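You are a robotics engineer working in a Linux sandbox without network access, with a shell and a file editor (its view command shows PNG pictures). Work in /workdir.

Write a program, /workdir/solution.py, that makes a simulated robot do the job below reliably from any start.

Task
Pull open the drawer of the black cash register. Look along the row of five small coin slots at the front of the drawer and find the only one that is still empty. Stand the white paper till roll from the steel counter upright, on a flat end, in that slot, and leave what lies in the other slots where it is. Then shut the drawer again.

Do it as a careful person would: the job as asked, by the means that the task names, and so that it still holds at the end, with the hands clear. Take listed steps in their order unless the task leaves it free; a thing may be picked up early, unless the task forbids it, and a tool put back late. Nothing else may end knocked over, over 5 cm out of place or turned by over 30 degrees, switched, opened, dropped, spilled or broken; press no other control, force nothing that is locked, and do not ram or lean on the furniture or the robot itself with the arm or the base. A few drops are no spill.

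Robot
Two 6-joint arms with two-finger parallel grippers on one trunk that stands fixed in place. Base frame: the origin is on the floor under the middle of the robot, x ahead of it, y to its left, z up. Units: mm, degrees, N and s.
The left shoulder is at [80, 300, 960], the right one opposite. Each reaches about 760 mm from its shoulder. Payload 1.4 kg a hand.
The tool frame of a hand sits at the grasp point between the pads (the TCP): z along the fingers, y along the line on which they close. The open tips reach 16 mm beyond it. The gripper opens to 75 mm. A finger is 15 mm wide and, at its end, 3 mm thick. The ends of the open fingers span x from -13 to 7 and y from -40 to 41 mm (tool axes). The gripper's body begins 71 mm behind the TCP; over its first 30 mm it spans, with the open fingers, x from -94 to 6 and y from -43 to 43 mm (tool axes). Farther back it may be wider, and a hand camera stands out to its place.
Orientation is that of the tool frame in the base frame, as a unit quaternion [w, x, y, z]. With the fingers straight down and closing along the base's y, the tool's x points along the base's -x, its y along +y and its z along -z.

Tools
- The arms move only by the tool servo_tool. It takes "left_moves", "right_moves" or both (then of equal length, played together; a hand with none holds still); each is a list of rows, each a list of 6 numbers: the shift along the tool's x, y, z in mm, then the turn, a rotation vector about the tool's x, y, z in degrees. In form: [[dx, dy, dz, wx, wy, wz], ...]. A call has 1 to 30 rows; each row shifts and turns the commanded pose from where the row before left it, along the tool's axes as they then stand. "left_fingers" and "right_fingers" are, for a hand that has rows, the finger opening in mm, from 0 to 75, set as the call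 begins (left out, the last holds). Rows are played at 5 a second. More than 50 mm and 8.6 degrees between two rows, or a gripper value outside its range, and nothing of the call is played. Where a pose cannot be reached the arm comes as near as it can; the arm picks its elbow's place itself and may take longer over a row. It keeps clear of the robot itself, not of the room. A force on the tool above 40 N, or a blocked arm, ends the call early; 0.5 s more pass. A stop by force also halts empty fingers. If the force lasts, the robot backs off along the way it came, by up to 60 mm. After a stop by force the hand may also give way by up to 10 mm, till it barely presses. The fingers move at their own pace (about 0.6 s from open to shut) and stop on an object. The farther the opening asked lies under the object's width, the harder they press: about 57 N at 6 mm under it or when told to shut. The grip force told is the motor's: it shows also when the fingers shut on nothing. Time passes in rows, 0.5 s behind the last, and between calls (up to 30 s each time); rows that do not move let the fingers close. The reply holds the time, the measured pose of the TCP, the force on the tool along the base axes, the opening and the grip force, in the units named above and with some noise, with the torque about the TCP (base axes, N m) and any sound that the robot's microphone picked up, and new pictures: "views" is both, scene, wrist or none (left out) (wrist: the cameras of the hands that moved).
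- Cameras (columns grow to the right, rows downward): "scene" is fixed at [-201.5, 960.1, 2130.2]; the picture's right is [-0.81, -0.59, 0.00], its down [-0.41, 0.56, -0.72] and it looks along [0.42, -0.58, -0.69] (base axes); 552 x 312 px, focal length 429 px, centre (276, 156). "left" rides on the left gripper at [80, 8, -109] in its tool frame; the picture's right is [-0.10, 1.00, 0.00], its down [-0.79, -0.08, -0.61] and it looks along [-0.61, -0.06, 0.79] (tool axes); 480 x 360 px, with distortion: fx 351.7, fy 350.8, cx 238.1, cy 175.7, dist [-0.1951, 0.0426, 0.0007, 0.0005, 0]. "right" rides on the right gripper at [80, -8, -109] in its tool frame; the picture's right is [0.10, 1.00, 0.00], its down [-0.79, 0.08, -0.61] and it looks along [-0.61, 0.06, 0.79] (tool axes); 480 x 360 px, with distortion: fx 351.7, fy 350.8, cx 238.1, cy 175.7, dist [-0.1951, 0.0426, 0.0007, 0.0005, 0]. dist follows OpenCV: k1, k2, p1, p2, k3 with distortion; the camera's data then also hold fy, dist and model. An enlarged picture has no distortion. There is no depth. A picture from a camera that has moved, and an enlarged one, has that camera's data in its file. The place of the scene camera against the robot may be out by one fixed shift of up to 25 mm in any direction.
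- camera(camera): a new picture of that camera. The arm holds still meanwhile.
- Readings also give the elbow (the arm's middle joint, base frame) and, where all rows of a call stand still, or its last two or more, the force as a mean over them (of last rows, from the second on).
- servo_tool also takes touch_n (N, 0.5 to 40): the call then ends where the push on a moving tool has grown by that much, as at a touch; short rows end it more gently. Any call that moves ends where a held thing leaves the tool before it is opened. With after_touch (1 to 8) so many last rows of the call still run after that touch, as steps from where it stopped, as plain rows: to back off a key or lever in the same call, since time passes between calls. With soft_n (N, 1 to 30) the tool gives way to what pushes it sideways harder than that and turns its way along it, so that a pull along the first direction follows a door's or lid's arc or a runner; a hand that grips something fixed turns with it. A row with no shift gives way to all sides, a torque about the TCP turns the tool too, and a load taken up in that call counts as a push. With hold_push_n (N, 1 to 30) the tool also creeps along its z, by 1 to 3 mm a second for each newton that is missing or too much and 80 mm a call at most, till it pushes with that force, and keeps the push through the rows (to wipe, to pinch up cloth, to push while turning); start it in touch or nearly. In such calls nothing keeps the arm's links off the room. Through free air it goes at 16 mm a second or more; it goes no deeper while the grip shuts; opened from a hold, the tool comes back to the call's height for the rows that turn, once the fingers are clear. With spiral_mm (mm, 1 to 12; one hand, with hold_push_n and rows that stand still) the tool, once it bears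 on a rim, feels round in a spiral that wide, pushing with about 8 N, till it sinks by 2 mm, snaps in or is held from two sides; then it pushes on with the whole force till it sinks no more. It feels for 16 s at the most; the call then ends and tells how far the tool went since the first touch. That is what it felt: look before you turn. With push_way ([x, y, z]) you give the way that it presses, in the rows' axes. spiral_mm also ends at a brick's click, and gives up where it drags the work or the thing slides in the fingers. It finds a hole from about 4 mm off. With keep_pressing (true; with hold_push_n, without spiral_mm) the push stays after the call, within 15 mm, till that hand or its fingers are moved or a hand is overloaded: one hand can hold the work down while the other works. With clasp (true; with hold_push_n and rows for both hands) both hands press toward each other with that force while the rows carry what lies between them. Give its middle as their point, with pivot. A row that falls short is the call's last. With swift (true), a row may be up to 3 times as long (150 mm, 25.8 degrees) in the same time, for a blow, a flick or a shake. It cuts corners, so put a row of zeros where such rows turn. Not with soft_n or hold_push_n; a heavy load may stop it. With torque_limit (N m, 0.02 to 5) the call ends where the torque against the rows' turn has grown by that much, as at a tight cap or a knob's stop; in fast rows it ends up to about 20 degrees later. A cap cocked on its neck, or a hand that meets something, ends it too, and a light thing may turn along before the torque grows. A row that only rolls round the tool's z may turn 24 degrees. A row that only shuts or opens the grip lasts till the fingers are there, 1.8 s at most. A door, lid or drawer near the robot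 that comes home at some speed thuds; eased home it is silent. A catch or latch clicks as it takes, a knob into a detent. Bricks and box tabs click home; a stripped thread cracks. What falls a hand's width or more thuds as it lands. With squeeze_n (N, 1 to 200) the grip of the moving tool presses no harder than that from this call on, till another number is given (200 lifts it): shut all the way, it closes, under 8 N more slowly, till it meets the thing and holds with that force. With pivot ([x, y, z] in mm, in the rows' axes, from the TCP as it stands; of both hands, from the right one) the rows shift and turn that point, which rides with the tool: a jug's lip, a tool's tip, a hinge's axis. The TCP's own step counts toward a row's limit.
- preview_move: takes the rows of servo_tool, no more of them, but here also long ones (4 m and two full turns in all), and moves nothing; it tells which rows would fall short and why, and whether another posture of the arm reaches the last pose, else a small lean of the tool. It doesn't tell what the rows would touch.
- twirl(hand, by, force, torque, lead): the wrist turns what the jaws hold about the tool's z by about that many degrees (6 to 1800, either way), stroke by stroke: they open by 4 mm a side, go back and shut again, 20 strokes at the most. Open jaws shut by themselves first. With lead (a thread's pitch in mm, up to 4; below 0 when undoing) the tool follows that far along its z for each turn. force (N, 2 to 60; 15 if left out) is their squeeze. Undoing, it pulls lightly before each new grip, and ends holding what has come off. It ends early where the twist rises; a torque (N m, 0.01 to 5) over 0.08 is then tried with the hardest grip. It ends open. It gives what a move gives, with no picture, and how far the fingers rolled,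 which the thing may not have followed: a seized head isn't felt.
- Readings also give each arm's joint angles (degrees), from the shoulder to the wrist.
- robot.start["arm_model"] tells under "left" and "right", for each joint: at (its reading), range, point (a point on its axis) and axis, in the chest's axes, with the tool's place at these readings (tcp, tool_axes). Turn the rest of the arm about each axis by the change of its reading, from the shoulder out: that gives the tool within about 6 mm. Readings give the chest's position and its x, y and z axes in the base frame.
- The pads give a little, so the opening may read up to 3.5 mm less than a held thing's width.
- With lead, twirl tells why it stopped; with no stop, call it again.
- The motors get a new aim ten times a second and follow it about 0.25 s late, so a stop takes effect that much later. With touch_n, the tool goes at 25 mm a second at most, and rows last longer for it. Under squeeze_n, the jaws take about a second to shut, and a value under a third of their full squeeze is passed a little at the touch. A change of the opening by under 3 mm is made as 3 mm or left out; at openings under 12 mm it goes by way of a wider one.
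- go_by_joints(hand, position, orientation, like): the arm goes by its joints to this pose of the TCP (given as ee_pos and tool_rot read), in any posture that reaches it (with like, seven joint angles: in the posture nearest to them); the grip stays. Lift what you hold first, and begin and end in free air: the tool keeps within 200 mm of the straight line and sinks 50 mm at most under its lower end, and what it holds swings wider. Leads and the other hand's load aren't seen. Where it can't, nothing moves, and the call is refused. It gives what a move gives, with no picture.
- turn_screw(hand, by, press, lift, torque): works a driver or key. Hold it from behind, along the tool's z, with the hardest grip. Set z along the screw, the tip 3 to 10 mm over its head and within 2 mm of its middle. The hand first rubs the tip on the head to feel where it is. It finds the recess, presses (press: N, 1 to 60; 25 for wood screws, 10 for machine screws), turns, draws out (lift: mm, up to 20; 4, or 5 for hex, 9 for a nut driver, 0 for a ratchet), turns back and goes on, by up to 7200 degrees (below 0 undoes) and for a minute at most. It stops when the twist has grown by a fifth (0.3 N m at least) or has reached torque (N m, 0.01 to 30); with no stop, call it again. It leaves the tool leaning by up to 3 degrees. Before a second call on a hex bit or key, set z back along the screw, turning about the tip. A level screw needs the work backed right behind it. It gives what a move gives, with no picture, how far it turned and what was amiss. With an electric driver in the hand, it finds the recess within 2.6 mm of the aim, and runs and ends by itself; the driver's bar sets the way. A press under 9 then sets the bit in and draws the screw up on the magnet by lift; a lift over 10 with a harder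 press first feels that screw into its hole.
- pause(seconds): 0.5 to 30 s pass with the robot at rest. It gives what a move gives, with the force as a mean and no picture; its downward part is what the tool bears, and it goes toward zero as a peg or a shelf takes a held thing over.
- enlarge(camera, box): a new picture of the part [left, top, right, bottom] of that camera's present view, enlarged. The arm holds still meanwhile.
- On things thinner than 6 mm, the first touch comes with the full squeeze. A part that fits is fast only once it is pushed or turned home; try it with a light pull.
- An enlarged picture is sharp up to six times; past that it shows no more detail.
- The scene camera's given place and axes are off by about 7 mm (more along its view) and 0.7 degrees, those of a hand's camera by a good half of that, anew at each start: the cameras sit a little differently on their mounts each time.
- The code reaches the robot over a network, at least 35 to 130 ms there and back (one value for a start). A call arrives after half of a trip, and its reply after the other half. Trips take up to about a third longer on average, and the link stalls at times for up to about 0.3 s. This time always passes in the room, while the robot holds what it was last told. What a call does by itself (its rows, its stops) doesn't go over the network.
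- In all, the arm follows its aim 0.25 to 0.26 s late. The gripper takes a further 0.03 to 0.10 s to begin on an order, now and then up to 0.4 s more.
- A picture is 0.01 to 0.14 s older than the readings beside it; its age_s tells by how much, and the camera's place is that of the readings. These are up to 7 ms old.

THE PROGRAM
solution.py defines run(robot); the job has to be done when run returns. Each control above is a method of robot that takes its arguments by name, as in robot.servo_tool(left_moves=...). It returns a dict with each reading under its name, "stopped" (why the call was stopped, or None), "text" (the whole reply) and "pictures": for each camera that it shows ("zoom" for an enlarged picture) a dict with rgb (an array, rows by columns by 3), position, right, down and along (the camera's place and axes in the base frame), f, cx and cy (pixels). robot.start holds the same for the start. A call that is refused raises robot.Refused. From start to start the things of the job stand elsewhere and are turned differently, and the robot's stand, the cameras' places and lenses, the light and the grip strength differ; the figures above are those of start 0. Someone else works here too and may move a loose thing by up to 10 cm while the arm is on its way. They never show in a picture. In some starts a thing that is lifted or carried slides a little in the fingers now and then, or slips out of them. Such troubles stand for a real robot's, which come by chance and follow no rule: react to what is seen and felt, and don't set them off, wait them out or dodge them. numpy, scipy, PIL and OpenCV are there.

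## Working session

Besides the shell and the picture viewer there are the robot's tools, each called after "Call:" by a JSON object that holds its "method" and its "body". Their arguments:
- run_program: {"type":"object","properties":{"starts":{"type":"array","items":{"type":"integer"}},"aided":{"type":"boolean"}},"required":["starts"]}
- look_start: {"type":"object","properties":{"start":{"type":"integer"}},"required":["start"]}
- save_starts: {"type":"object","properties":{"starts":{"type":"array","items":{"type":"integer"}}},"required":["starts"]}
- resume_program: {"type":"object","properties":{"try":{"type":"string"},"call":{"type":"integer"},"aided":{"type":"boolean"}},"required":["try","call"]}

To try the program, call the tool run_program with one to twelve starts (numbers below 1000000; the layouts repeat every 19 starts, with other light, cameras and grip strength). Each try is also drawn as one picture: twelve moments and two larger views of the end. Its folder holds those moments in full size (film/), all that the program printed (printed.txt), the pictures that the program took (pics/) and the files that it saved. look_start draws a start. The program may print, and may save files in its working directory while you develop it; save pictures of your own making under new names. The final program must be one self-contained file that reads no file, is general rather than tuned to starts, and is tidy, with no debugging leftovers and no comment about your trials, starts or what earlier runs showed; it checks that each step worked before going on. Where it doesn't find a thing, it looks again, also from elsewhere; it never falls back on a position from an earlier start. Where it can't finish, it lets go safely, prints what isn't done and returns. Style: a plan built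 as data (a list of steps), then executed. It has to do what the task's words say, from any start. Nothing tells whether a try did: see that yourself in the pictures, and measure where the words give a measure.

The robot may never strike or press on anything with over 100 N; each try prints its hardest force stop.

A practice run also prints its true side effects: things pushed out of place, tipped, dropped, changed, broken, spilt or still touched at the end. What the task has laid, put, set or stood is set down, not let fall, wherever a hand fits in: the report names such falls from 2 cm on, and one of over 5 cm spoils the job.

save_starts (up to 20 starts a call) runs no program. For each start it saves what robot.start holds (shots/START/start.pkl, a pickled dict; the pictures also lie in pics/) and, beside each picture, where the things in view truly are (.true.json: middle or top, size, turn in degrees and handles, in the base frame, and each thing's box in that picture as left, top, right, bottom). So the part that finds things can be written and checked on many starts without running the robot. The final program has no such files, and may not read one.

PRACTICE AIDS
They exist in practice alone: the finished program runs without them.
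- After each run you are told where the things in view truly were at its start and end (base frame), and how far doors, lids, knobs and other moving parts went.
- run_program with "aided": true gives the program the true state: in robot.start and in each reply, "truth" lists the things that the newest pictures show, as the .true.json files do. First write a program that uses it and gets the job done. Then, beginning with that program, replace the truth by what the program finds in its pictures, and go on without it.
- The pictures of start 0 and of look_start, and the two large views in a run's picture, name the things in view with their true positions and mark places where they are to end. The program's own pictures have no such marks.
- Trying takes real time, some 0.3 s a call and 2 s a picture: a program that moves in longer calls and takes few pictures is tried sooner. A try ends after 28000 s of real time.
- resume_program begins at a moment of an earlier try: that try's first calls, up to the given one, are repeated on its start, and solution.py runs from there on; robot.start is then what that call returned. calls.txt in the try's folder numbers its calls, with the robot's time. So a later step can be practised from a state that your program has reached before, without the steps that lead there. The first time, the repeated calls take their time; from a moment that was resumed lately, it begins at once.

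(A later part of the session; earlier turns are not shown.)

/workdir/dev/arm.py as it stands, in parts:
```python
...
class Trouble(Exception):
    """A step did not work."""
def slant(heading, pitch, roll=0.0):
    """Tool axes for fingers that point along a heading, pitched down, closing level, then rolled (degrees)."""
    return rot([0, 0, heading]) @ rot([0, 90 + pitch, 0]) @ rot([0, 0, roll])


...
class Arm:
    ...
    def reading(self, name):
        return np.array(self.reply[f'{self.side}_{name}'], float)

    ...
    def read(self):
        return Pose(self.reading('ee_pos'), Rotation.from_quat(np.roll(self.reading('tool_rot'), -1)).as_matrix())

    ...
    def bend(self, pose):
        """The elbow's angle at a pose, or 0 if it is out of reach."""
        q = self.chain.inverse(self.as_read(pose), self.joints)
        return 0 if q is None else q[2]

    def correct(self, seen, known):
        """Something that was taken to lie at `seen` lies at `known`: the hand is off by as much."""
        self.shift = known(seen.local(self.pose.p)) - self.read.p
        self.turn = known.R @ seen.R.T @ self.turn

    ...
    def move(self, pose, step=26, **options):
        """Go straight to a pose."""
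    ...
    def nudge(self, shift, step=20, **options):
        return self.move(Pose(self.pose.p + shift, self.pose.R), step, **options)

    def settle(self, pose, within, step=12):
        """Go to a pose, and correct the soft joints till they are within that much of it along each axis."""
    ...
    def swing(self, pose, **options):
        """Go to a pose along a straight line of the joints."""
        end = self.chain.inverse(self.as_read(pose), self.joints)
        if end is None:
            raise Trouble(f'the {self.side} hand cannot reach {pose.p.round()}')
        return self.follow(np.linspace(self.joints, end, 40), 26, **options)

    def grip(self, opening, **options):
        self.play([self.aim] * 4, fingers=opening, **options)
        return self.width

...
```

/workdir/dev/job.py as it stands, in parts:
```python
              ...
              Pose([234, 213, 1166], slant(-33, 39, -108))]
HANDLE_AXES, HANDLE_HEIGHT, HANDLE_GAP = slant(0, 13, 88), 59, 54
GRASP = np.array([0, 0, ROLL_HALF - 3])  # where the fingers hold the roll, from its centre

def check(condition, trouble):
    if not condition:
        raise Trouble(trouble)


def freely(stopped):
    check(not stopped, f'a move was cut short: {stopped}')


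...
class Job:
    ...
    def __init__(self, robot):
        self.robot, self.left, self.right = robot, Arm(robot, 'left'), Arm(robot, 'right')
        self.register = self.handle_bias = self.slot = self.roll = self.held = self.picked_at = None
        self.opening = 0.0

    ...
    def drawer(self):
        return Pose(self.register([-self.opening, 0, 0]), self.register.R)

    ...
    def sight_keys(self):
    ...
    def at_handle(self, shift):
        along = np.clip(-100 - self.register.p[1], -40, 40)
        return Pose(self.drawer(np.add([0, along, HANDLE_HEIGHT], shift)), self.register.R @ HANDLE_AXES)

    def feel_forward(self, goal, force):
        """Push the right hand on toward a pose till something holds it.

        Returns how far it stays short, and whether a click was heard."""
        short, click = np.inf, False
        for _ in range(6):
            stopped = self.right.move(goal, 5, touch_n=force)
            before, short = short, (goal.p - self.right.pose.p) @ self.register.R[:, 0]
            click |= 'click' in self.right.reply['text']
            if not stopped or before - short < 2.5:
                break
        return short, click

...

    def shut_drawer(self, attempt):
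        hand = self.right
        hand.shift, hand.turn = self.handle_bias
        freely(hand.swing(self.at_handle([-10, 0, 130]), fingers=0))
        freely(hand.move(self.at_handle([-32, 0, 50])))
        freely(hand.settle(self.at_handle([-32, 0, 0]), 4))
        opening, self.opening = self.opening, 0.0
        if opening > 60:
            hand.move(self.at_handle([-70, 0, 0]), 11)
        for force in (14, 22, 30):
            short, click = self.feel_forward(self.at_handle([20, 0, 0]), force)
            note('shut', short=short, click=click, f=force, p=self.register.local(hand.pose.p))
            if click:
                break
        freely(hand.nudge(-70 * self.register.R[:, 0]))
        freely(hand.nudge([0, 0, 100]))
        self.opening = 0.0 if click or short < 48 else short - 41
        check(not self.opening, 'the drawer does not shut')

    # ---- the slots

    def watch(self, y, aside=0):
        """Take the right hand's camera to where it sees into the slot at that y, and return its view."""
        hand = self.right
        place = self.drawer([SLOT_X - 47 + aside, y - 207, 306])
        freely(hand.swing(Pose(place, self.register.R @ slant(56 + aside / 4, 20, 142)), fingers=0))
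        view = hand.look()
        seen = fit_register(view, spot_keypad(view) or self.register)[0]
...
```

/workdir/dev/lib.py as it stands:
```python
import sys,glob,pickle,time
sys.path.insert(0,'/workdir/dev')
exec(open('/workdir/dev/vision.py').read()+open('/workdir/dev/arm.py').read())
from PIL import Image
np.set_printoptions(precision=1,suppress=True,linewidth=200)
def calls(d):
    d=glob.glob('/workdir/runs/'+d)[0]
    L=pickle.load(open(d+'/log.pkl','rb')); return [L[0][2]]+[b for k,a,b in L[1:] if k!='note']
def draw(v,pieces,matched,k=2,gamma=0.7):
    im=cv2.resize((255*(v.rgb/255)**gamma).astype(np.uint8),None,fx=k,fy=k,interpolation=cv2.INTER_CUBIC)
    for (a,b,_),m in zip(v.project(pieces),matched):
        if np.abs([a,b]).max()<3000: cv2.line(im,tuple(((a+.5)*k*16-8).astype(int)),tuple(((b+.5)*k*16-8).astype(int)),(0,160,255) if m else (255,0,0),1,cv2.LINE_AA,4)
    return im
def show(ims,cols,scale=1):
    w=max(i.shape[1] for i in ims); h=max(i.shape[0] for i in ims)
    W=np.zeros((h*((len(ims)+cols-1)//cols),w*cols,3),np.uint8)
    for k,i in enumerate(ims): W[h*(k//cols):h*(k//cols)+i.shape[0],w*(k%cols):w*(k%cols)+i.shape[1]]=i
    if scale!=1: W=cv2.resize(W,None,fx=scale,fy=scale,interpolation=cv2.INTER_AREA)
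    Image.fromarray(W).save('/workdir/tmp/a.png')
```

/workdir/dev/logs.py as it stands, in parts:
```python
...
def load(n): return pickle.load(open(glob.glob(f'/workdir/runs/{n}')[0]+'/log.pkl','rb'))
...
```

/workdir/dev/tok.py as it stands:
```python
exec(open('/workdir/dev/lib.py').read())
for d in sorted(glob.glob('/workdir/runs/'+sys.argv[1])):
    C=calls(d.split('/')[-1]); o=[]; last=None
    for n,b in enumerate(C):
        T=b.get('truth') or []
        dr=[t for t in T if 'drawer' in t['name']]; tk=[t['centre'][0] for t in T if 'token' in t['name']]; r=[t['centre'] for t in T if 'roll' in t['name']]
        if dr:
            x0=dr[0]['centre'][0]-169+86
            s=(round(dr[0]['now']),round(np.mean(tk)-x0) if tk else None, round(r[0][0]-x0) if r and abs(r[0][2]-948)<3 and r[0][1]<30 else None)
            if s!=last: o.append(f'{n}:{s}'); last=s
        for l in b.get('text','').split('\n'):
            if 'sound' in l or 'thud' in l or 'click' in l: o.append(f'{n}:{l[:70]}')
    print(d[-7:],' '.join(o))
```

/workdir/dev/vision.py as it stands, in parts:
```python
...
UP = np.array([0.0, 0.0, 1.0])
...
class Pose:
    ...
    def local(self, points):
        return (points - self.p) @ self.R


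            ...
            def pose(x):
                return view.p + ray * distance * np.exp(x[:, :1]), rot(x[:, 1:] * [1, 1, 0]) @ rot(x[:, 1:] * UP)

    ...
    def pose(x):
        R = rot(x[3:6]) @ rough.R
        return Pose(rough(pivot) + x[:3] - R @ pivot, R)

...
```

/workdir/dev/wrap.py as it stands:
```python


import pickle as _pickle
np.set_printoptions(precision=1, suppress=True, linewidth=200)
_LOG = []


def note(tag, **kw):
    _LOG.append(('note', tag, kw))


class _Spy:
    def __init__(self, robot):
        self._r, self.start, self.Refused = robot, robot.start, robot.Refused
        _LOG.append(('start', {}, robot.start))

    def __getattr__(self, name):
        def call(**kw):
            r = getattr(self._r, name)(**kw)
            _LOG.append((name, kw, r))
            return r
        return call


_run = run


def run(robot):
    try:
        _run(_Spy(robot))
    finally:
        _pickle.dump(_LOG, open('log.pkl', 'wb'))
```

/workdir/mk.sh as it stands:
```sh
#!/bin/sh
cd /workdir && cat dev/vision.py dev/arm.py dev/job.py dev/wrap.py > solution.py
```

```bash
cd /workdir && cp dev/job.py dev/job_019.py && python3 - <<'E'
s=open('dev/job.py').read()
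a=s.index("    def shut_drawer(self"); b=s.index("    # ---- the slots")
s=s[:a]+'''    def shut_drawer(self, attempt):
        """Ease the drawer home by its handle, and press till the catch clicks."""
        hand, home = self.right, self.register.R[:, 0]
        hand.shift, hand.turn = self.handle_bias
        freely(hand.swing(self.at_handle([-10, 0, 130]), fingers=HANDLE_GAP))
        freely(hand.move(self.at_handle([-32, 0, 50])))
        freely(hand.settle(self.at_handle([-32, 0, 0]), 3))
        hand.move(self.at_handle([4, 0, 0]), 5)
        hand.grip(0)
        note('regrip', w=hand.width, p=self.drawer.local(hand.pose.p))
        opening, self.opening = self.opening, 0.0
        if opening > 40:
            hand.nudge((opening - 35) * home, 11, soft_n=8)
        for force in (14, 22, 30):
            short, click = self.feel_forward(Pose(hand.pose.p + 60 * home, hand.pose.R), force)
            note('shut', short=short, click=click, f=force, p=self.register.local(hand.pose.p), w=hand.width)
            if click:
                break
        hand.grip(HANDLE_GAP)
        freely(hand.nudge(-70 * home))
        freely(hand.nudge([0, 0, 100]))
        check(click, 'the drawer does not shut')

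'''+s[b:]
open('dev/job.py','w').write(s)
E
./mk.sh
```

```text
(no output)
```

Call:
{"method": "run_program", "body": {"starts": [3,17,13], "aided": true}}

```text
start 3: the program ran to its end; ended at 136 s after 61 calls; force stops 0; side effects: none; picture: runs/020_start3/film.png
truly, at the start (base frame, mm): cash register cash drawer middle [875.0, -150.0, 936.0], slid to 0.0 (shut 0.0, open 300.0); till roll middle [666.0, 126.0, 925.0], turned -39.0 degrees
truly, at the end (base frame, mm): cash register cash drawer middle [875.0, -150.0, 936.0], slid to 0.0 (shut 0.0, open 300.0); till roll middle [792.0, -88.0, 948.0], turned -57.0 degrees; cash register one key middle [850.0, -125.0, 1061.0], slid to -0.0 (shut 0.0, open 2.0); beer token middle [805.0, -150.0, 926.0], turned 0.0 degrees; beer token middle [805.0, -25.0, 926.0], turned 0.0 degrees; cash register five key middle [873.0, -149.0, 1068.0], slid to -0.0 (shut 0.0, open 2.0); cash register cash key middle [827.0, -269.0, 1054.0], slid to -0.0 (shut 0.0, open 2.0); cash register void key middle [896.0, -269.0, 1076.0], slid to -0.0 (shut 0.0, open 2.0)
truly, parts that move: cash register cash drawer slides from 0 (shut) to 300 (open) mm: 0 at the start, 0 to 291.2 on the way, 0 at the end; cash register cash key slides from 0 (shut) to 2 (open) mm: -0 at the start, -0 to -0 on the way, -0 at the end; cash register one key slides from 0 (shut) to 2 (open) mm: -0 at the start, -0 to -0 on the way, -0 at the end; cash register five key slides from 0 (shut) to 2 (open) mm: -0 at the start, -0 to -0 on the way, -0 at the end; cash register void key slides from 0 (shut) to 2 (open) mm: -0 at the start, -0 to -0 on the way, -0 at the end
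The roll stands in the empty slot and the drawer is shut.

start 17: the program ran to its end; ended at 136 s after 61 calls; force stops 0; side effects: none; picture: runs/020_start17/film.png
truly, at the start (base frame, mm): cash register cash drawer middle [925.0, -100.0, 936.0], slid to 0.0 (shut 0.0, open 300.0); till roll middle [569.0, 252.0, 925.0], turned -3.0 degrees
truly, at the end (base frame, mm): cash register cash drawer middle [925.0, -100.0, 936.0], slid to 0.1 (shut 0.0, open 300.0); till roll middle [842.0, -41.0, 948.0], turned -28.0 degrees; beer token middle [842.0, -100.0, 926.0], turned 0.0 degrees; cash register one key middle [900.0, -75.0, 1061.0], slid to -0.0 (shut 0.0, open 2.0); cash register cash key middle [877.0, -219.0, 1054.0], slid to -0.0 (shut 0.0, open 2.0); cash register five key middle [923.0, -99.0, 1068.0], slid to -0.0 (shut 0.0, open 2.0); beer token middle [842.0, 25.0, 926.0], turned 0.0 degrees; cash register void key middle [946.0, -219.0, 1076.0], slid to -0.0 (shut 0.0, open 2.0)
truly, parts that move: cash register cash drawer slides from 0 (shut) to 300 (open) mm: 0 at the start, 0 to 287 on the way, 0.1 at the end; cash register cash key slides from 0 (shut) to 2 (open) mm: -0 at the start, -0 to -0 on the way, -0 at the end; cash register one key slides from 0 (shut) to 2 (open) mm: -0 at the start, -0 to -0 on the way, -0 at the end; cash register five key slides from 0 (shut) to 2 (open) mm: -0 at the start, -0 to -0 on the way, -0 at the end; cash register void key slides from 0 (shut) to 2 (open) mm: -0 at the start, -0 to -0 on the way, -0 at the end
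The roll stands in the empty slot and the drawer is shut.

start 13: the program ran to its end; ended at 132 s after 60 calls; force stops 0; side effects: none; picture: runs/020_start13/film.png
truly, at the start (base frame, mm): cash register cash drawer middle [825.0, -150.0, 936.0], slid to 0.0 (shut 0.0, open 300.0); till roll middle [478.0, 211.0, 925.0], turned 126.0 degrees; cash register cash key middle [777.0, -269.0, 1054.0], slid to -0.0 (shut 0.0, open 2.0)
truly, at the end (base frame, mm): cash register cash drawer middle [825.0, -150.0, 936.0], slid to 0.0 (shut 0.0, open 300.0); till roll middle [739.0, -87.0, 948.0], turned 103.0 degrees; beer token middle [743.0, -150.0, 926.0], turned 0.0 degrees; cash register one key middle [800.0, -125.0, 1061.0], slid to -0.0 (shut 0.0, open 2.0); beer token middle [743.0, -25.0, 926.0], turned 0.0 degrees; cash register five key middle [823.0, -149.0, 1068.0], slid to -0.0 (shut 0.0, open 2.0); cash register cash key middle [777.0, -269.0, 1054.0], slid to -0.0 (shut 0.0, open 2.0); cash register void key middle [846.0, -269.0, 1076.0], slid to -0.0 (shut 0.0, open 2.0)
truly, parts that move: cash register cash drawer slides from 0 (shut) to 300 (open) mm: 0 at the start, 0 to 287.4 on the way, 0 at the end; cash register cash key slides from 0 (shut) to 2 (open) mm: -0 at the start, -0 to -0 on the way, -0 at the end; cash register one key slides from 0 (shut) to 2 (open) mm: -0 at the start, -0 to -0 on the way, -0 at the end; cash register void key slides from 0 (shut) to 2 (open) mm: -0 at the start, -0 to -0 on the way, -0 at the end; cash register five key slides from 0 (shut) to 2 (open) mm: -0 at the start, -0 to -0 on the way, -0 at the end
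The roll stands in the empty slot and the drawer is shut.
```

```bash
cd /workdir && python3 dev/notes.py -oshut,regrip '020*' | cut -c1-230; python3 dev/tok.py '020*'
```

```text
== 020_start13
  [54] regrip w=28.20 p=[ 3.2 41.2 59.1] 
  [57] shut short=28.01 click=True f=14 p=[-1.  44.9 59.2] w=26.20 
== 020_start17
  [55] regrip w=42.80 p=[ 7.2  8.2 64.5] 
  [58] shut short=22.50 click=True f=14 p=[ 8.   5.4 66.2] w=42.00 
== 020_start3
  [55] regrip w=42.50 p=[ 7.5 40.3 65.2] 
  [58] shut short=25.52 click=True f=14 p=[ 6.2 29.8 67.5] w=41.60 
start13 0:(0, None, None) 7:(0, 0, None) 9:(0, None, None) 16:(287, None, None) 21:(287, 0, None) 42:(287, 0, -4) 43:(287, 0, -3) 53:(285, 0, -3) 54:(284, 0, -3) 55:(33, 1, -3) 56:(0, 0, -3) 56:heard: click 57:(0, 1, -3)
start17 0:(0, None, None) 7:(0, 0, None) 9:(0, None, None) 16:(286, None, None) 21:(286, 1, None) 45:(287, 1, 0) 55:(284, 0, 0) 56:(36, 0, 0) 57:(0, 0, 0) 57:heard: click
_start3 0:(0, None, None) 7:(0, 13, None) 9:(0, None, None) 16:(291, None, None) 21:(291, 13, None) 45:(291, 13, 0) 55:(290, 13, 0) 56:(35, 13, 0) 57:(0, 13, 0) 57:heard: click
```

```bash
cd /workdir && python3 - <<'E'
exec(open('/workdir/dev/lib.py').read())
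for d in sorted(glob.glob('runs/01[5-8]*')):
    try: L=pickle.load(open(d+'/log.pkl','rb'))
    except Exception: continue
    o=[]
    for k,a,b in L:
        if k=='note' and a=='touch': o.append(f"touch x={b['p'][0]:.0f} z={b['p'][2]:.1f}")
        if k=='note' and a=='grip': o.append(f"-> w={b['w']:.0f} z={b['p'][2]:.1f};")
    print(d[5:],' '.join(o))
E
```

```text
015_start2 
015_start21 
015_start26 
015_start7 
016_start17 touch x=4 z=62.6 -> w=45 z=65.5;
016_start2 touch x=4 z=61.5 -> w=45 z=64.8;
016_start5 touch x=-6 z=61.3 -> w=28 z=67.6;
017_start17 touch x=-23 z=53.7 touch x=-22 z=54.0 touch x=-21 z=54.0 -> w=0 z=80.4;
017_start2 touch x=1 z=54.1 -> w=28 z=65.2;
017_start5 touch x=1 z=55.1 -> w=28 z=63.3;
018_start0 touch x=0 z=59.2 -> w=28 z=65.0;
018_start1 touch x=1 z=61.6 -> w=28 z=64.2;
018_start10 touch x=0 z=59.5 -> w=28 z=64.9;
018_start17 touch x=1 z=61.3 -> w=28 z=65.9;
018_start3 touch x=5 z=61.0 -> w=45 z=64.5; touch x=-7 z=52.8 -> w=28 z=58.2;
018_start4 touch x=-0 z=61.1 -> w=28 z=66.1;
018_start6 touch x=1 z=59.9 -> w=28 z=65.6;
018_start7 touch x=-2 z=59.6 -> w=28 z=65.3;
018_start8 touch x=2 z=60.0 -> w=28 z=64.2;
018_start9 touch x=2 z=61.5 -> w=28 z=63.0;
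```

```bash
cd /workdir && python3 - <<'E'
s=open('dev/job.py').read()
a=s.index("    def feel_forward(self"); b=s.index("    # ---- the slots")
s=s[:a]+'''    def feel_forward(self, way, force):
        """Push the right hand on along the drawer's runners, by that way or till something holds it.

        Returns how far it went, and whether a click was heard."""
        hand, inward = self.right, self.register.R[:, 0]
        start, went, click = hand.pose, -np.inf, False
        for _ in range(6):
            stopped = hand.move(Pose(start.p + way * inward, start.R), 5, touch_n=force)
            before, went = went, (hand.pose.p - start.p) @ inward
            click |= 'click' in hand.reply['text']
            if click or not stopped or went - before < 2.5:
                break
        return went, click

    def grip_handle(self):
        """Shut the fingers. If they have the handle, take the hand to be where the handle is; else open them."""
        hand = self.right
        gripped = 20 < hand.grip(0) < 34
        note('grip', w=hand.width, p=self.drawer.local(hand.pose.p))
        if gripped:
            self.note_handle()
        else:
            hand.grip(HANDLE_GAP)
        return gripped

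    def note_handle(self):
        hand = self.right
        self.handle_bias = hand.shift + self.at_handle([0, 0, HANDLE_PLAY]).p - hand.pose.p, hand.turn

    def take_handle(self, attempt):
        """Slip the upper finger in between the handle and the top of the drawer's front, and grip."""
        hand, rise = self.right, 0
        if self.opening:
            self.shut_drawer(0)
        freely(hand.swing(self.at_handle([-120, 30, 160]), fingers=HANDLE_GAP))
        seen = self.sight_keys()
        if seen is not None:
            hand.correct(seen, self.register)
        for _ in range(5):
            freely(hand.move(self.at_handle([-70, 0, rise])))
            freely(hand.settle(self.at_handle([-45, 0, rise]), 4))
            freely(hand.settle(self.at_handle([-30, 0, rise]), 3))
            self.feel_forward(55, 9)
            note('touch', p=self.register.local(hand.pose.p), rise=rise)
            if self.register.local(hand.pose.p)[0] < -12:
                rise += 8
            elif self.grip_handle():
                self.shut_at = hand.read.p
                return
            else:
                rise -= 8
        hand.nudge(-70 * self.register.R[:, 0])
        raise Trouble('the handle is not in the fingers')

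    def leave_handle(self, back):
        hand = self.right
        hand.grip(HANDLE_GAP)
        freely(hand.nudge(-back * self.register.R[:, 0]))
        freely(hand.nudge(130 * UP + 30 * self.register.R[:, 0]))

    def pull_drawer(self, attempt):
        hand, start, out = self.right, self.right.pose, -self.register.R[:, 0]
        way = next((way for way in range(288, 230, -6) if hand.bend(Pose(start.p + way * out, start.R))), 230)
        for _ in range(3):
            stopped = hand.nudge((way - self.opening) * out, 14, soft_n=8)
            self.opening = (hand.pose.p - start.p) @ out
            if not stopped or hand.width < 20:
                break
        note('pulled', way=way, d=hand.pose.p - start.p, w=hand.width, f=hand.reading('contact_force'))
        kept = hand.width > 20
        self.note_handle()
        self.leave_handle(30)
        check(kept and self.opening > 215, 'the drawer did not come out')

    def shut_drawer(self, attempt):
        """Ease the drawer home by its handle, or failing a grip with the fingertips, and press till the catch clicks."""
        hand, inward = self.right, self.register.R[:, 0]
        hand.shift, hand.turn = self.handle_bias
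        freely(hand.swing(self.at_handle([-10, 0, 130]), fingers=HANDLE_GAP))
        freely(hand.move(self.at_handle([-32, 0, 50])))
        freely(hand.settle(self.at_handle([-32, 0, 0]), 2.5))
        hand.move(self.at_handle([3, 0, 0]), 5)
        home = self.shut_at
        if not self.grip_handle():
            hand.move(self.at_handle([-35, 0, 0]))
            hand.grip(0)
            home = home - HANDLE_DEPTH * inward
        hand.nudge(max((home - hand.read.p) @ inward - 35, 0) * inward, 11, soft_n=8)
        for force in (14, 22, 30):
            _, click = self.feel_forward((home - hand.read.p) @ inward + 20 + force / 2, force)
            note('shut', click=click, f=force, p=hand.read.p - home, w=hand.width)
            if click:
                break
        left = (home - hand.read.p) @ inward
        self.opening = 0.0 if click or left < 5 else left
        self.leave_handle(100)
        check(not self.opening, 'the drawer does not shut')

'''+s[b:]
s=s.replace("HANDLE_AXES, HANDLE_HEIGHT, HANDLE_GAP = slant(0, 13, 88), 59, 54\n","""HANDLE_AXES, HANDLE_HEIGHT, HANDLE_DEPTH = slant(0, 13, 88), 59, 21
HANDLE_GAP, HANDLE_PLAY = 54, 6  # the open fingers come in this wide, and this much under the handle's middle
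""")
s=s.replace("self.register = self.handle_bias = self.slot = self.roll = self.held = self.picked_at = None","self.register = self.handle_bias = self.shut_at = self.slot = self.roll = self.held = self.picked_at = None")
open('dev/job.py','w').write(s)
E
./mk.sh
cat > dev/sum.py <<'E'
exec(open('/workdir/dev/lib.py').read())
for d in sorted(glob.glob('/workdir/runs/'+sys.argv[1])):
    L=pickle.load(open(d+'/log.pkl','rb')); o=[]; n=0; last=None
    for k,a,b in L:
        if k=='note':
            if a=='touch': o.append(f"T{b['p'][0]:.0f},{b['p'][2]:.0f}")
            if a=='grip': o.append(f"G{b['w']:.0f},{b['p'][2]:.0f}")
            if a=='contents': c=np.sort(b['c']); o.append(f"C{c[0]:.0f}/{c[1]:.0f}")
            if a=='grasp': o.append(f"p{b['pitch']:.0f}")
            if a=='observed' and 'd' in b: o.append("o(%.0f,%.0f,%.0f|%.0f)"%(*b['d'],np.hypot(*b['a'][:2])))
            if a=='observed' and 'd' not in b: o.append("F(%.0f,%.0f,%.0f|%.2f,%.2f)"%(*b['c'],*b['m'][:2]))
            if a=='shut': o.append(f"S{b['f']}{'c' if b['click'] else '-'}{b['p'][0]:.0f}")
            if a=='trouble': o.append(f"\n   !![{n}] {b['step']}: {b['why']}\n  ")
        elif k!='start':
            n+=1
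            if b.get('stopped') and 'as much as was asked' not in b['stopped']: o.append(f"\n   stop[{n}] {b['stopped'][:90]}\n  ")
            for l in b.get('text','').split('\n'):
                if 'heard' in l and 'click' not in l: o.append(f'[{n}]{l[:40]}')
    print(d[18:],' '.join(o))
E
```

```text
(no output)
```

Call:
{"method": "run_program", "body": {"starts": [100,101,102,103,104,105,106,107,108,109,110,111], "aided": true}}

```text
start 100: the program ran to its end; ended at 136 s after 60 calls; force stops 0; side effects: none; picture: runs/021_start100/film.png
truly, at the start (base frame, mm): cash register cash drawer middle [825.0, -100.0, 936.0], slid to 0.0 (shut 0.0, open 300.0); till roll middle [526.0, 261.0, 925.0], turned 49.0 degrees
truly, at the end (base frame, mm): cash register cash drawer middle [825.0, -100.0, 936.0], slid to 0.0 (shut 0.0, open 300.0); till roll middle [742.0, -37.0, 948.0], turned 20.0 degrees; cash register one key middle [800.0, -75.0, 1061.0], slid to -0.0 (shut 0.0, open 2.0); cash register five key middle [823.0, -99.0, 1068.0], slid to -0.0 (shut 0.0, open 2.0); cash register cash key middle [777.0, -219.0, 1054.0], slid to -0.0 (shut 0.0, open 2.0); beer token middle [761.0, -100.0, 926.0], turned 0.0 degrees; beer token middle [761.0, 25.0, 926.0], turned 0.0 degrees; cash register void key middle [846.0, -219.0, 1076.0], slid to -0.0 (shut 0.0, open 2.0)
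truly, parts that move: cash register cash drawer slides from 0 (shut) to 300 (open) mm: 0 at the start, 0 to 287.2 on the way, 0 at the end; cash register one key slides from 0 (shut) to 2 (open) mm: -0 at the start, -0 to -0 on the way, -0 at the end; cash register five key slides from 0 (shut) to 2 (open) mm: -0 at the start, -0 to -0 on the way, -0 at the end; cash register cash key slides from 0 (shut) to 2 (open) mm: -0 at the start, -0 to -0 on the way, -0 at the end; cash register void key slides from 0 (shut) to 2 (open) mm: -0 at the start, -0 to -0 on the way, -0 at the end
The roll stands in the empty slot and the drawer is shut.

start 101: the program ran to its end; ended at 137 s after 63 calls; force stops 0; side effects: none; picture: runs/021_start101/film.png
truly, at the start (base frame, mm): cash register cash drawer middle [875.0, -100.0, 936.0], slid to 0.0 (shut 0.0, open 300.0); till roll middle [601.0, 195.0, 925.0], turned -35.0 degrees
truly, at the end (base frame, mm): cash register cash drawer middle [875.0, -100.0, 936.0], slid to -0.0 (shut 0.0, open 300.0); till roll middle [795.0, -41.0, 948.0], turned -56.0 degrees; cash register one key middle [850.0, -75.0, 1061.0], slid to -0.0 (shut 0.0, open 2.0); cash register cash key middle [827.0, -219.0, 1054.0], slid to -0.0 (shut 0.0, open 2.0); cash register five key middle [873.0, -99.0, 1068.0], slid to -0.0 (shut 0.0, open 2.0); beer token middle [816.0, -100.0, 926.0], turned 0.0 degrees; cash register void key middle [896.0, -219.0, 1076.0], slid to -0.0 (shut 0.0, open 2.0); beer token middle [816.0, 25.0, 926.0], turned 0.0 degrees
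truly, parts that move: cash register cash drawer slides from 0 (shut) to 300 (open) mm: 0 at the start, 0 to 290.9 on the way, -0 at the end; cash register cash key slides from 0 (shut) to 2 (open) mm: -0 at the start, -0 to -0 on the way, -0 at the end; cash register one key slides from 0 (shut) to 2 (open) mm: -0 at the start, -0 to -0 on the way, -0 at the end; cash register five key slides from 0 (shut) to 2 (open) mm: -0 at the start, -0 to -0 on the way, -0 at the end; cash register void key slides from 0 (shut) to 2 (open) mm: -0 at the start, -0 to -0 on the way, -0 at the end
The roll stands in the empty slot and the drawer is shut.

start 102: the program ran to its end; ended at 133 s after 60 calls; force stops 0; side effects: none; picture: runs/021_start102/film.png
truly, at the start (base frame, mm): cash register cash drawer middle [875.0, -100.0, 936.0], slid to 0.0 (shut 0.0, open 300.0); till roll middle [622.0, 305.0, 925.0], turned 34.0 degrees
truly, at the end (base frame, mm): cash register cash drawer middle [875.0, -100.0, 936.0], slid to -0.0 (shut 0.0, open 300.0); till roll middle [791.0, -36.0, 948.0], turned -3.0 degrees; cash register one key middle [850.0, -75.0, 1061.0], slid to -0.0 (shut 0.0, open 2.0); cash register cash key middle [827.0, -219.0, 1054.0], slid to -0.0 (shut 0.0, open 2.0); cash register five key middle [873.0, -99.0, 1068.0], slid to -0.0 (shut 0.0, open 2.0); beer token middle [810.0, -100.0, 926.0], turned 0.0 degrees; beer token middle [810.0, 25.0, 926.0], turned 0.0 degrees; cash register void key middle [896.0, -219.0, 1076.0], slid to -0.0 (shut 0.0, open 2.0)
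truly, parts that move: cash register cash drawer slides from 0 (shut) to 300 (open) mm: 0 at the start, 0 to 291.5 on the way, -0 at the end; cash register cash key slides from 0 (shut) to 2 (open) mm: -0 at the start, -0 to -0 on the way, -0 at the end; cash register one key slides from 0 (shut) to 2 (open) mm: -0 at the start, -0 to -0 on the way, -0 at the end; cash register five key slides from 0 (shut) to 2 (open) mm: -0 at the start, -0 to -0 on the way, -0 at the end; cash register void key slides from 0 (shut) to 2 (open) mm: -0 at the start, -0 to -0 on the way, -0 at the end
The roll stands in the empty slot and the drawer is shut.

start 103: the program ran to its end; ended at 137 s after 62 calls; force stops 0; side effects: none; picture: runs/021_start103/film.png
truly, at the start (base frame, mm): cash register cash drawer middle [875.0, -150.0, 936.0], slid to 0.0 (shut 0.0, open 300.0); till roll middle [572.0, 174.0, 925.0], turned -144.0 degrees
truly, at the end (base frame, mm): cash register cash drawer middle [585.0, -150.0, 936.0], slid to 290.3 (shut 0.0, open 300.0); till roll middle [501.0, -87.0, 948.0], turned -164.0 degrees; second cash register coin slot top [502.0, -88.0, 923.0], turned -90.0 degrees; beer token middle [489.0, -275.0, 926.0], turned 0.0 degrees; beer token middle [489.0, -212.0, 926.0], turned 0.0 degrees; beer token middle [489.0, -150.0, 926.0], turned 0.0 degrees; cash register cash key middle [827.0, -269.0, 1054.0], slid to -0.0 (shut 0.0, open 2.0); beer token middle [489.0, -25.0, 926.0], turned 0.0 degrees
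truly, parts that move: cash register cash drawer slides from 0 (shut) to 300 (open) mm: 0 at the start, 0 to 290.4 on the way, 290.3 at the end; cash register cash key slides from 0 (shut) to 2 (open) mm: -0 at the start, -0 to -0 on the way, -0 at the end; cash register one key slides from 0 (shut) to 2 (open) mm: -0 at the start, -0 to -0 on the way, -0 at the end; cash register five key slides from 0 (shut) to 2 (open) mm: -0 at the start, -0 to -0 on the way, -0 at the end; cash register void key slides from 0 (shut) to 2 (open) mm: -0 at the start, -0 to -0 on the way, -0 at the end
pick up the roll: the roll slipped out of the fingers
leave the roll standing: the roll does not stand in the slot
Not done: leave the roll standing; shut the drawer

start 104: the program ran to its end; ended at 138 s after 62 calls; force stops 0; side effects: none; picture: runs/021_start104/film.png
truly, at the start (base frame, mm): cash register cash drawer middle [875.0, -100.0, 936.0], slid to 0.0 (shut 0.0, open 300.0); till roll middle [616.0, 215.0, 925.0], turned 44.0 degrees
truly, at the end (base frame, mm): cash register cash drawer middle [875.0, -100.0, 936.0], slid to 0.0 (shut 0.0, open 300.0); till roll middle [788.0, -37.0, 948.0], turned 19.0 degrees; beer token middle [775.0, -100.0, 926.0], turned 0.0 degrees; cash register one key middle [850.0, -75.0, 1061.0], slid to -0.0 (shut 0.0, open 2.0); cash register cash key middle [827.0, -219.0, 1054.0], slid to -0.0 (shut 0.0, open 2.0); cash register five key middle [873.0, -99.0, 1068.0], slid to -0.0 (shut 0.0, open 2.0); beer token middle [775.0, 25.0, 926.0], turned 0.0 degrees; cash register void key middle [896.0, -219.0, 1076.0], slid to -0.0 (shut 0.0, open 2.0)
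truly, parts that move: cash register cash drawer slides from 0 (shut) to 300 (open) mm: 0 at the start, 0 to 286.5 on the way, 0 at the end; cash register cash key slides from 0 (shut) to 2 (open) mm: -0 at the start, -0 to -0 on the way, -0 at the end; cash register one key slides from 0 (shut) to 2 (open) mm: -0 at the start, -0 to -0 on the way, -0 at the end; cash register five key slides from 0 (shut) to 2 (open) mm: -0 at the start, -0 to -0 on the way, -0 at the end; cash register void key slides from 0 (shut) to 2 (open) mm: -0 at the start, -0 to -0 on the way, -0 at the end
The roll stands in the empty slot and the drawer is shut.

start 105: the program ran to its end; ended at 107 s after 51 calls; force stops 0; side effects: none; picture: runs/021_start105/film.png
truly, at the start (base frame, mm): cash register cash drawer middle [825.0, -50.0, 936.0], slid to 0.0 (shut 0.0, open 300.0); till roll middle [556.0, 355.0, 925.0], turned 123.0 degrees; cash register cash key middle [777.0, -169.0, 1054.0], slid to -0.0 (shut 0.0, open 2.0)
truly, at the end (base frame, mm): cash register cash drawer middle [536.0, -50.0, 936.0], slid to 289.0 (shut 0.0, open 300.0); till roll middle [450.0, 13.0, 948.0], turned 80.0 degrees; second cash register coin slot top [454.0, 12.0, 923.0], turned -90.0 degrees; beer token middle [431.0, -175.0, 926.0], turned 0.0 degrees; beer token middle [431.0, -112.0, 926.0], turned 0.0 degrees; beer token middle [431.0, -50.0, 926.0], turned 0.0 degrees; beer token middle [431.0, 75.0, 926.0], turned 0.0 degrees; cash register cash key middle [777.0, -169.0, 1054.0], slid to -0.0 (shut 0.0, open 2.0); cash register one key middle [800.0, -25.0, 1061.0], slid to -0.0 (shut 0.0, open 2.0); cash register void key middle [846.0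, -169.0, 1076.0], slid to -0.0 (shut 0.0, open 2.0)
truly, parts that move: cash register cash drawer slides from 0 (shut) to 300 (open) mm: 0 at the start, 0 to 289.6 on the way, 289 at the end; cash register cash key slides from 0 (shut) to 2 (open) mm: -0 at the start, -0 to -0 on the way, -0 at the end; cash register void key slides from 0 (shut) to 2 (open) mm: -0 at the start, -0 to -0 on the way, -0 at the end; cash register one key slides from 0 (shut) to 2 (open) mm: -0 at the start, -0 to -0 on the way, -0 at the end; cash register five key slides from 0 (shut) to 2 (open) mm: -0 at the start, -0 to -0 on the way, -0 at the end
leave the roll standing: the roll does not stand in the slot
Not done: leave the roll standing; shut the drawer

start 106: the program ran to its end; ended at 135 s after 60 calls; force stops 0; side effects: none; picture: runs/021_start106/film.png
truly, at the start (base frame, mm): cash register cash drawer middle [875.0, -100.0, 936.0], slid to 0.0 (shut 0.0, open 300.0); till roll middle [554.0, 225.0, 925.0], turned -84.0 degrees
truly, at the end (base frame, mm): cash register cash drawer middle [875.0, -100.0, 936.0], slid to -0.0 (shut 0.0, open 300.0); till roll middle [790.0, -36.0, 948.0], turned -107.0 degrees; beer token middle [769.0, -100.0, 926.0], turned 0.0 degrees; cash register one key middle [850.0, -75.0, 1061.0], slid to -0.0 (shut 0.0, open 2.0); cash register cash key middle [827.0, -219.0, 1054.0], slid to -0.0 (shut 0.0, open 2.0); cash register five key middle [873.0, -99.0, 1068.0], slid to -0.0 (shut 0.0, open 2.0); beer token middle [769.0, 25.0, 926.0], turned 0.0 degrees; cash register void key middle [896.0, -219.0, 1076.0], slid to -0.0 (shut 0.0, open 2.0)
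truly, parts that move: cash register cash drawer slides from 0 (shut) to 300 (open) mm: 0 at the start, 0 to 291.1 on the way, -0 at the end; cash register cash key slides from 0 (shut) to 2 (open) mm: -0 at the start, -0 to -0 on the way, -0 at the end; cash register one key slides from 0 (shut) to 2 (open) mm: -0 at the start, -0 to -0 on the way, -0 at the end; cash register five key slides from 0 (shut) to 2 (open) mm: -0 at the start, -0 to -0 on the way, -0 at the end; cash register void key slides from 0 (shut) to 2 (open) mm: -0 at the start, -0 to -0 on the way, -0 at the end
The roll stands in the empty slot and the drawer is shut.

start 107: the program ran to its end; ended at 134 s after 60 calls; force stops 0; side effects: none; picture: runs/021_start107/film.png
truly, at the start (base frame, mm): cash register cash drawer middle [825.0, -50.0, 936.0], slid to 0.0 (shut 0.0, open 300.0); till roll middle [467.0, 249.0, 925.0], turned 49.0 degrees; cash register cash key middle [777.0, -169.0, 1054.0], slid to -0.0 (shut 0.0, open 2.0)
truly, at the end (base frame, mm): cash register cash drawer middle [825.0, -50.0, 936.0], slid to 0.0 (shut 0.0, open 300.0); till roll middle [741.0, 13.0, 948.0], turned 22.0 degrees; cash register one key middle [800.0, -25.0, 1061.0], slid to -0.0 (shut 0.0, open 2.0); cash register cash key middle [777.0, -169.0, 1054.0], slid to -0.0 (shut 0.0, open 2.0); cash register five key middle [823.0, -49.0, 1068.0], slid to -0.0 (shut 0.0, open 2.0); beer token middle [762.0, -50.0, 926.0], turned 0.0 degrees; beer token middle [762.0, 75.0, 926.0], turned 0.0 degrees; cash register void key middle [846.0, -169.0, 1076.0], slid to -0.0 (shut 0.0, open 2.0)
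truly, parts that move: cash register cash drawer slides from 0 (shut) to 300 (open) mm: 0 at the start, 0 to 287.4 on the way, 0 at the end; cash register cash key slides from 0 (shut) to 2 (open) mm: -0 at the start, -0 to -0 on the way, -0 at the end; cash register void key slides from 0 (shut) to 2 (open) mm: -0 at the start, -0 to -0 on the way, -0 at the end; cash register one key slides from 0 (shut) to 2 (open) mm: -0 at the start, -0 to -0 on the way, -0 at the end; cash register five key slides from 0 (shut) to 2 (open) mm: -0 at the start, -0 to -0 on the way, -0 at the end
The roll stands in the empty slot and the drawer is shut.

start 108: the program ran to its end; ended at 136 s after 60 calls; force stops 0; side effects: none; picture: runs/021_start108/film.png
truly, at the start (base frame, mm): cash register cash drawer middle [825.0, -150.0, 936.0], slid to 0.0 (shut 0.0, open 300.0); till roll middle [478.0, 211.0, 925.0], turned 126.0 degrees
truly, at the end (base frame, mm): cash register cash drawer middle [825.0, -150.0, 936.0], slid to -0.0 (shut 0.0, open 300.0); till roll middle [741.0, -86.0, 948.0], turned 103.0 degrees; cash register one key middle [800.0, -125.0, 1061.0], slid to -0.0 (shut 0.0, open 2.0); beer token middle [743.0, -150.0, 926.0], turned 0.0 degrees; cash register five key middle [823.0, -149.0, 1068.0], slid to -0.0 (shut 0.0, open 2.0); beer token middle [743.0, -25.0, 926.0], turned 0.0 degrees; cash register cash key middle [777.0, -269.0, 1054.0], slid to -0.0 (shut 0.0, open 2.0); cash register void key middle [846.0, -269.0, 1076.0], slid to -0.0 (shut 0.0, open 2.0)
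truly, parts that move: cash register cash drawer slides from 0 (shut) to 300 (open) mm: 0 at the start, 0 to 286.9 on the way, -0 at the end; cash register one key slides from 0 (shut) to 2 (open) mm: -0 at the start, -0 to -0 on the way, -0 at the end; cash register five key slides from 0 (shut) to 2 (open) mm: -0 at the start, -0 to -0 on the way, -0 at the end; cash register cash key slides from 0 (shut) to 2 (open) mm: -0 at the start, -0 to -0 on the way, -0 at the end; cash register void key slides from 0 (shut) to 2 (open) mm: -0 at the start, -0 to -0 on the way, -0 at the end
The roll stands in the empty slot and the drawer is shut.

start 109: the program ran to its end; ended at 102 s after 51 calls; force stops 0; side effects: none; picture: runs/021_start109/film.png
truly, at the start (base frame, mm): cash register cash drawer middle [875.0, -100.0, 936.0], slid to 0.0 (shut 0.0, open 300.0); till roll middle [569.0, 320.0, 925.0], turned 4.0 degrees
truly, at the end (base frame, mm): cash register cash drawer middle [588.0, -100.0, 936.0], slid to 287.5 (shut 0.0, open 300.0); till roll middle [502.0, -37.0, 948.0], turned -33.0 degrees; second cash register coin slot top [505.0, -38.0, 923.0], turned -90.0 degrees; beer token middle [482.0, -225.0, 926.0], turned 0.0 degrees; beer token middle [482.0, -162.0, 926.0], turned 0.0 degrees; beer token middle [482.0, -100.0, 926.0], turned 0.0 degrees; beer token middle [482.0, 25.0, 926.0], turned 0.0 degrees; cash register cash key middle [827.0, -219.0, 1054.0], slid to -0.0 (shut 0.0, open 2.0)
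truly, parts that move: cash register cash drawer slides from 0 (shut) to 300 (open) mm: 0 at the start, 0 to 287.5 on the way, 287.5 at the end; cash register cash key slides from 0 (shut) to 2 (open) mm: -0 at the start, -0 to -0 on the way, -0 at the end; cash register one key slides from 0 (shut) to 2 (open) mm: -0 at the start, -0 to -0 on the way, -0 at the end; cash register five key slides from 0 (shut) to 2 (open) mm: -0 at the start, -0 to -0 on the way, -0 at the end; cash register void key slides from 0 (shut) to 2 (open) mm: -0 at the start, -0 to -0 on the way, -0 at the end
leave the roll standing: the roll does not stand in the slot
Not done: leave the roll standing; shut the drawer

start 110: the program ran to its end; ended at 101 s after 49 calls; force stops 0; side effects: none; picture: runs/021_start110/film.png
truly, at the start (base frame, mm): cash register cash drawer middle [875.0, -100.0, 936.0], slid to 0.0 (shut 0.0, open 300.0); till roll middle [631.0, 282.0, 925.0], turned 0.0 degrees
truly, at the end (base frame, mm): cash register cash drawer middle [585.0, -100.0, 936.0], slid to 290.2 (shut 0.0, open 300.0); till roll middle [500.0, -38.0, 948.0], turned -31.0 degrees; second cash register coin slot top [502.0, -38.0, 923.0], turned -90.0 degrees; beer token middle [481.0, -225.0, 926.0], turned 0.0 degrees; beer token middle [481.0, -162.0, 926.0], turned 0.0 degrees; beer token middle [481.0, -100.0, 926.0], turned 0.0 degrees; beer token middle [481.0, 25.0, 926.0], turned 0.0 degrees; cash register cash key middle [827.0, -219.0, 1054.0], slid to -0.0 (shut 0.0, open 2.0)
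truly, parts that move: cash register cash drawer slides from 0 (shut) to 300 (open) mm: 0 at the start, 0 to 290.2 on the way, 290.2 at the end; cash register cash key slides from 0 (shut) to 2 (open) mm: -0 at the start, -0 to -0 on the way, -0 at the end; cash register one key slides from 0 (shut) to 2 (open) mm: -0 at the start, -0 to -0 on the way, -0 at the end; cash register five key slides from 0 (shut) to 2 (open) mm: -0 at the start, -0 to -0 on the way, -0 at the end; cash register void key slides from 0 (shut) to 2 (open) mm: -0 at the start, -0 to -0 on the way, -0 at the end
leave the roll standing: the roll does not stand in the slot
Not done: leave the roll standing; shut the drawer

start 111: the program ran to its end; ended at 137 s after 62 calls; force stops 0; side effects: none; picture: runs/021_start111/film.png
truly, at the start (base frame, mm): cash register cash drawer middle [875.0, -100.0, 936.0], slid to 0.0 (shut 0.0, open 300.0); till roll middle [640.0, 258.0, 925.0], turned 4.0 degrees
truly, at the end (base frame, mm): cash register cash drawer middle [875.0, -100.0, 936.0], slid to 0.0 (shut 0.0, open 300.0); till roll middle [790.0, -37.0, 948.0], turned -26.0 degrees; cash register one key middle [850.0, -75.0, 1061.0], slid to -0.0 (shut 0.0, open 2.0); beer token middle [792.0, -100.0, 926.0], turned 0.0 degrees; cash register cash key middle [827.0, -219.0, 1054.0], slid to -0.0 (shut 0.0, open 2.0); cash register five key middle [873.0, -99.0, 1068.0], slid to -0.0 (shut 0.0, open 2.0); beer token middle [792.0, 25.0, 926.0], turned 0.0 degrees; cash register void key middle [896.0, -219.0, 1076.0], slid to -0.0 (shut 0.0, open 2.0)
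truly, parts that move: cash register cash drawer slides from 0 (shut) to 300 (open) mm: 0 at the start, 0 to 288.1 on the way, 0 at the end; cash register cash key slides from 0 (shut) to 2 (open) mm: -0 at the start, -0 to -0 on the way, -0 at the end; cash register one key slides from 0 (shut) to 2 (open) mm: -0 at the start, -0 to -0 on the way, -0 at the end; cash register five key slides from 0 (shut) to 2 (open) mm: -0 at the start, -0 to -0 on the way, -0 at the end; cash register void key slides from 0 (shut) to 2 (open) mm: -0 at the start, -0 to -0 on the way, -0 at the end
The roll stands in the empty slot and the drawer is shut.
```

```bash
cd /workdir && python3 dev/sum.py '021*'
```

```text
start100 T2,60 G28,65 C50/119 p44 o(19,-12,-2|2) o(-0,1,-0|1) o(-2,-2,1|0) F(2,1,-0|0.59,1.00) G28,65 S14c0
start101 T-1,60 G28,65 C56/154 p44 o(-4,17,-4|2) o(0,0,1|1) o(-1,-1,-1|1) F(4,-4,-1|0.56,0.75) G28,65 S14c1
start102 T-1,59 G28,65 C52/144 p44 o(5,-11,-3|2) o(-1,-3,2|1) o(-1,-2,0|0) F(2,2,-1|0.66,0.75) G28,65 S14c-1
start103 T0,60 G28,64 C51/141 p38 
   stop[31] stopped in row 7 (left hand): the held thing left the tool; the commanded pose is now the 
   
   !![31] pick up the roll: the roll slipped out of the fingers
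   p38 o(28,-19,-4|3) o(-1,-2,-1|1) o(-1,-1,1|0) F(2,2,-2|0.53,0.50) 
   !![62] leave the roll standing: the roll does not stand in the slot
  
start104 T1,58 G28,63 C39/103 p44 o(-6,5,-4|0) o(-0,-0,-0|0) o(0,0,-1|0) F(0,3,-3|0.50,0.75) G28,65 S14c0
start105 T1,61 G28,64 C40/115 p44 o(9,2,-3|3) o(-1,-2,-0|0) o(0,1,-1|0) F(1,2,-3|0.56,0.50) 
   !![51] leave the roll standing: the roll does not stand in the slot
  
start106 T0,60 G28,65 C43/107 p44 o(3,-11,-4|1) o(-1,-1,0|0) o(-0,-1,1|1) F(2,2,-2|0.50,0.75) G28,65 S14c0
start107 T-0,62 G28,64 C55/162 p44 o(33,-33,-1|1) o(-1,-1,-2|1) o(0,-0,0|0) F(2,1,-2|0.62,0.88) G27,65 S14c0
start108 T2,59 G28,63 C56/173 p44 o(5,-7,-4|1) o(-2,-2,-0|1) o(1,1,0|1) F(4,2,-2|0.72,0.88) G28,65 S14c0
start109 T1,60 G28,64 C56/126 p44 o(-12,23,-2|2) o(0,1,-1|0) o(-0,-0,-1|1) F(2,3,-3|0.59,0.50) 
   !![51] leave the roll standing: the roll does not stand in the slot
  
start110 T0,60 G28,65 C56/115 p44 o(9,3,-5|3) o(-0,-1,-1|1) o(-2,-2,0|0) F(3,1,-4|0.56,0.50) 
   !![49] leave the roll standing: the roll does not stand in the slot
  
start111 T2,61 G28,65 C62/176 p44 o(12,-15,-2|1) o(-1,-1,-1|0) o(-0,-0,1|1) F(1,1,-1|0.59,0.88) G28,64 S14c0
```

```bash
cd /workdir && python3 - <<'E'
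exec(open('/workdir/dev/lib.py').read())
ims=[]
for d in sorted(glob.glob('runs/021*')):
    L=pickle.load(open(d+'/log.pkl','rb'))
    for i,(k,a,b) in enumerate(L):
        if k=='note' and a=='keys' and not any(x[1]=='keys' for x in L[:i] if x[0]=='note'): p0,r0=b['p'],b['r']
        if k=='note' and a=='pulled': pd=b['d']
        if k=='note' and a=='grip' and not any(x[1]=='grip' for x in L[:i] if x[0]=='note'):
            rp=[x[2] for x in L[:i] if x[0]=='servo_tool'][-1]['right_ee_pos']; loc=b['p']
        if k=='note' and a=='observed' and 'd' not in b: z=L[i-1][2]['pictures']['zoom']
    tr=[t for t in L[0][2]['truth'] if 'drawer' in t['name']]
    h=np.array(tr[0]['handles'][0]) if tr else np.zeros(3)
    print(d[-3:],'first sight err',p0[:2]-h[:2],'yaw %.1f'%r0[2],'| grip err',(np.array(rp)-loc-h)[:2],'pull yaw %.1f'%np.degrees(np.arctan2(-pd[1],-pd[0])))
    ims.append((255*(np.asarray(z['rgb'])/255)**0.8).astype(np.uint8))
show(ims,4,0.7)
E
```

```text
100 first sight err [ 17.3 -15.5] yaw -0.3 | grip err [-10.6   0.2] pull yaw -0.4
101 first sight err [-3.6 14.2] yaw 0.9 | grip err [12.4 -0.5] pull yaw 0.1
102 first sight err [14.  -2.6] yaw 1.6 | grip err [-3.8  3.8] pull yaw -0.2
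103 first sight err [ 28.1 -19.9] yaw 1.3 | grip err [-1.6  7.8] pull yaw 0.4
104 first sight err [-1.8  2. ] yaw -1.4 | grip err [ 6.3 -4.7] pull yaw 0.2
105 first sight err [ 7.7 -4.5] yaw 0.8 | grip err [-4.   1.9] pull yaw -0.2
106 first sight err [12.  -3.1] yaw 0.9 | grip err [5.3 1.1] pull yaw 0.0
107 first sight err [ 35.6 -31.9] yaw 0.0 | grip err [-3.2  2.3] pull yaw 0.3
108 first sight err [ 9.3 -7.1] yaw -0.8 | grip err [ 2.4 -1.7] pull yaw 0.2
109 first sight err [-11.8  14.5] yaw -0.9 | grip err [ 6.1 -5.7] pull yaw -0.4
110 first sight err [ 8.6 -1.4] yaw 1.0 | grip err [8.6 1.5] pull yaw -0.2
111 first sight err [ 14.7 -12.8] yaw 0.1 | grip err [-7.   1.5] pull yaw 0.1
```

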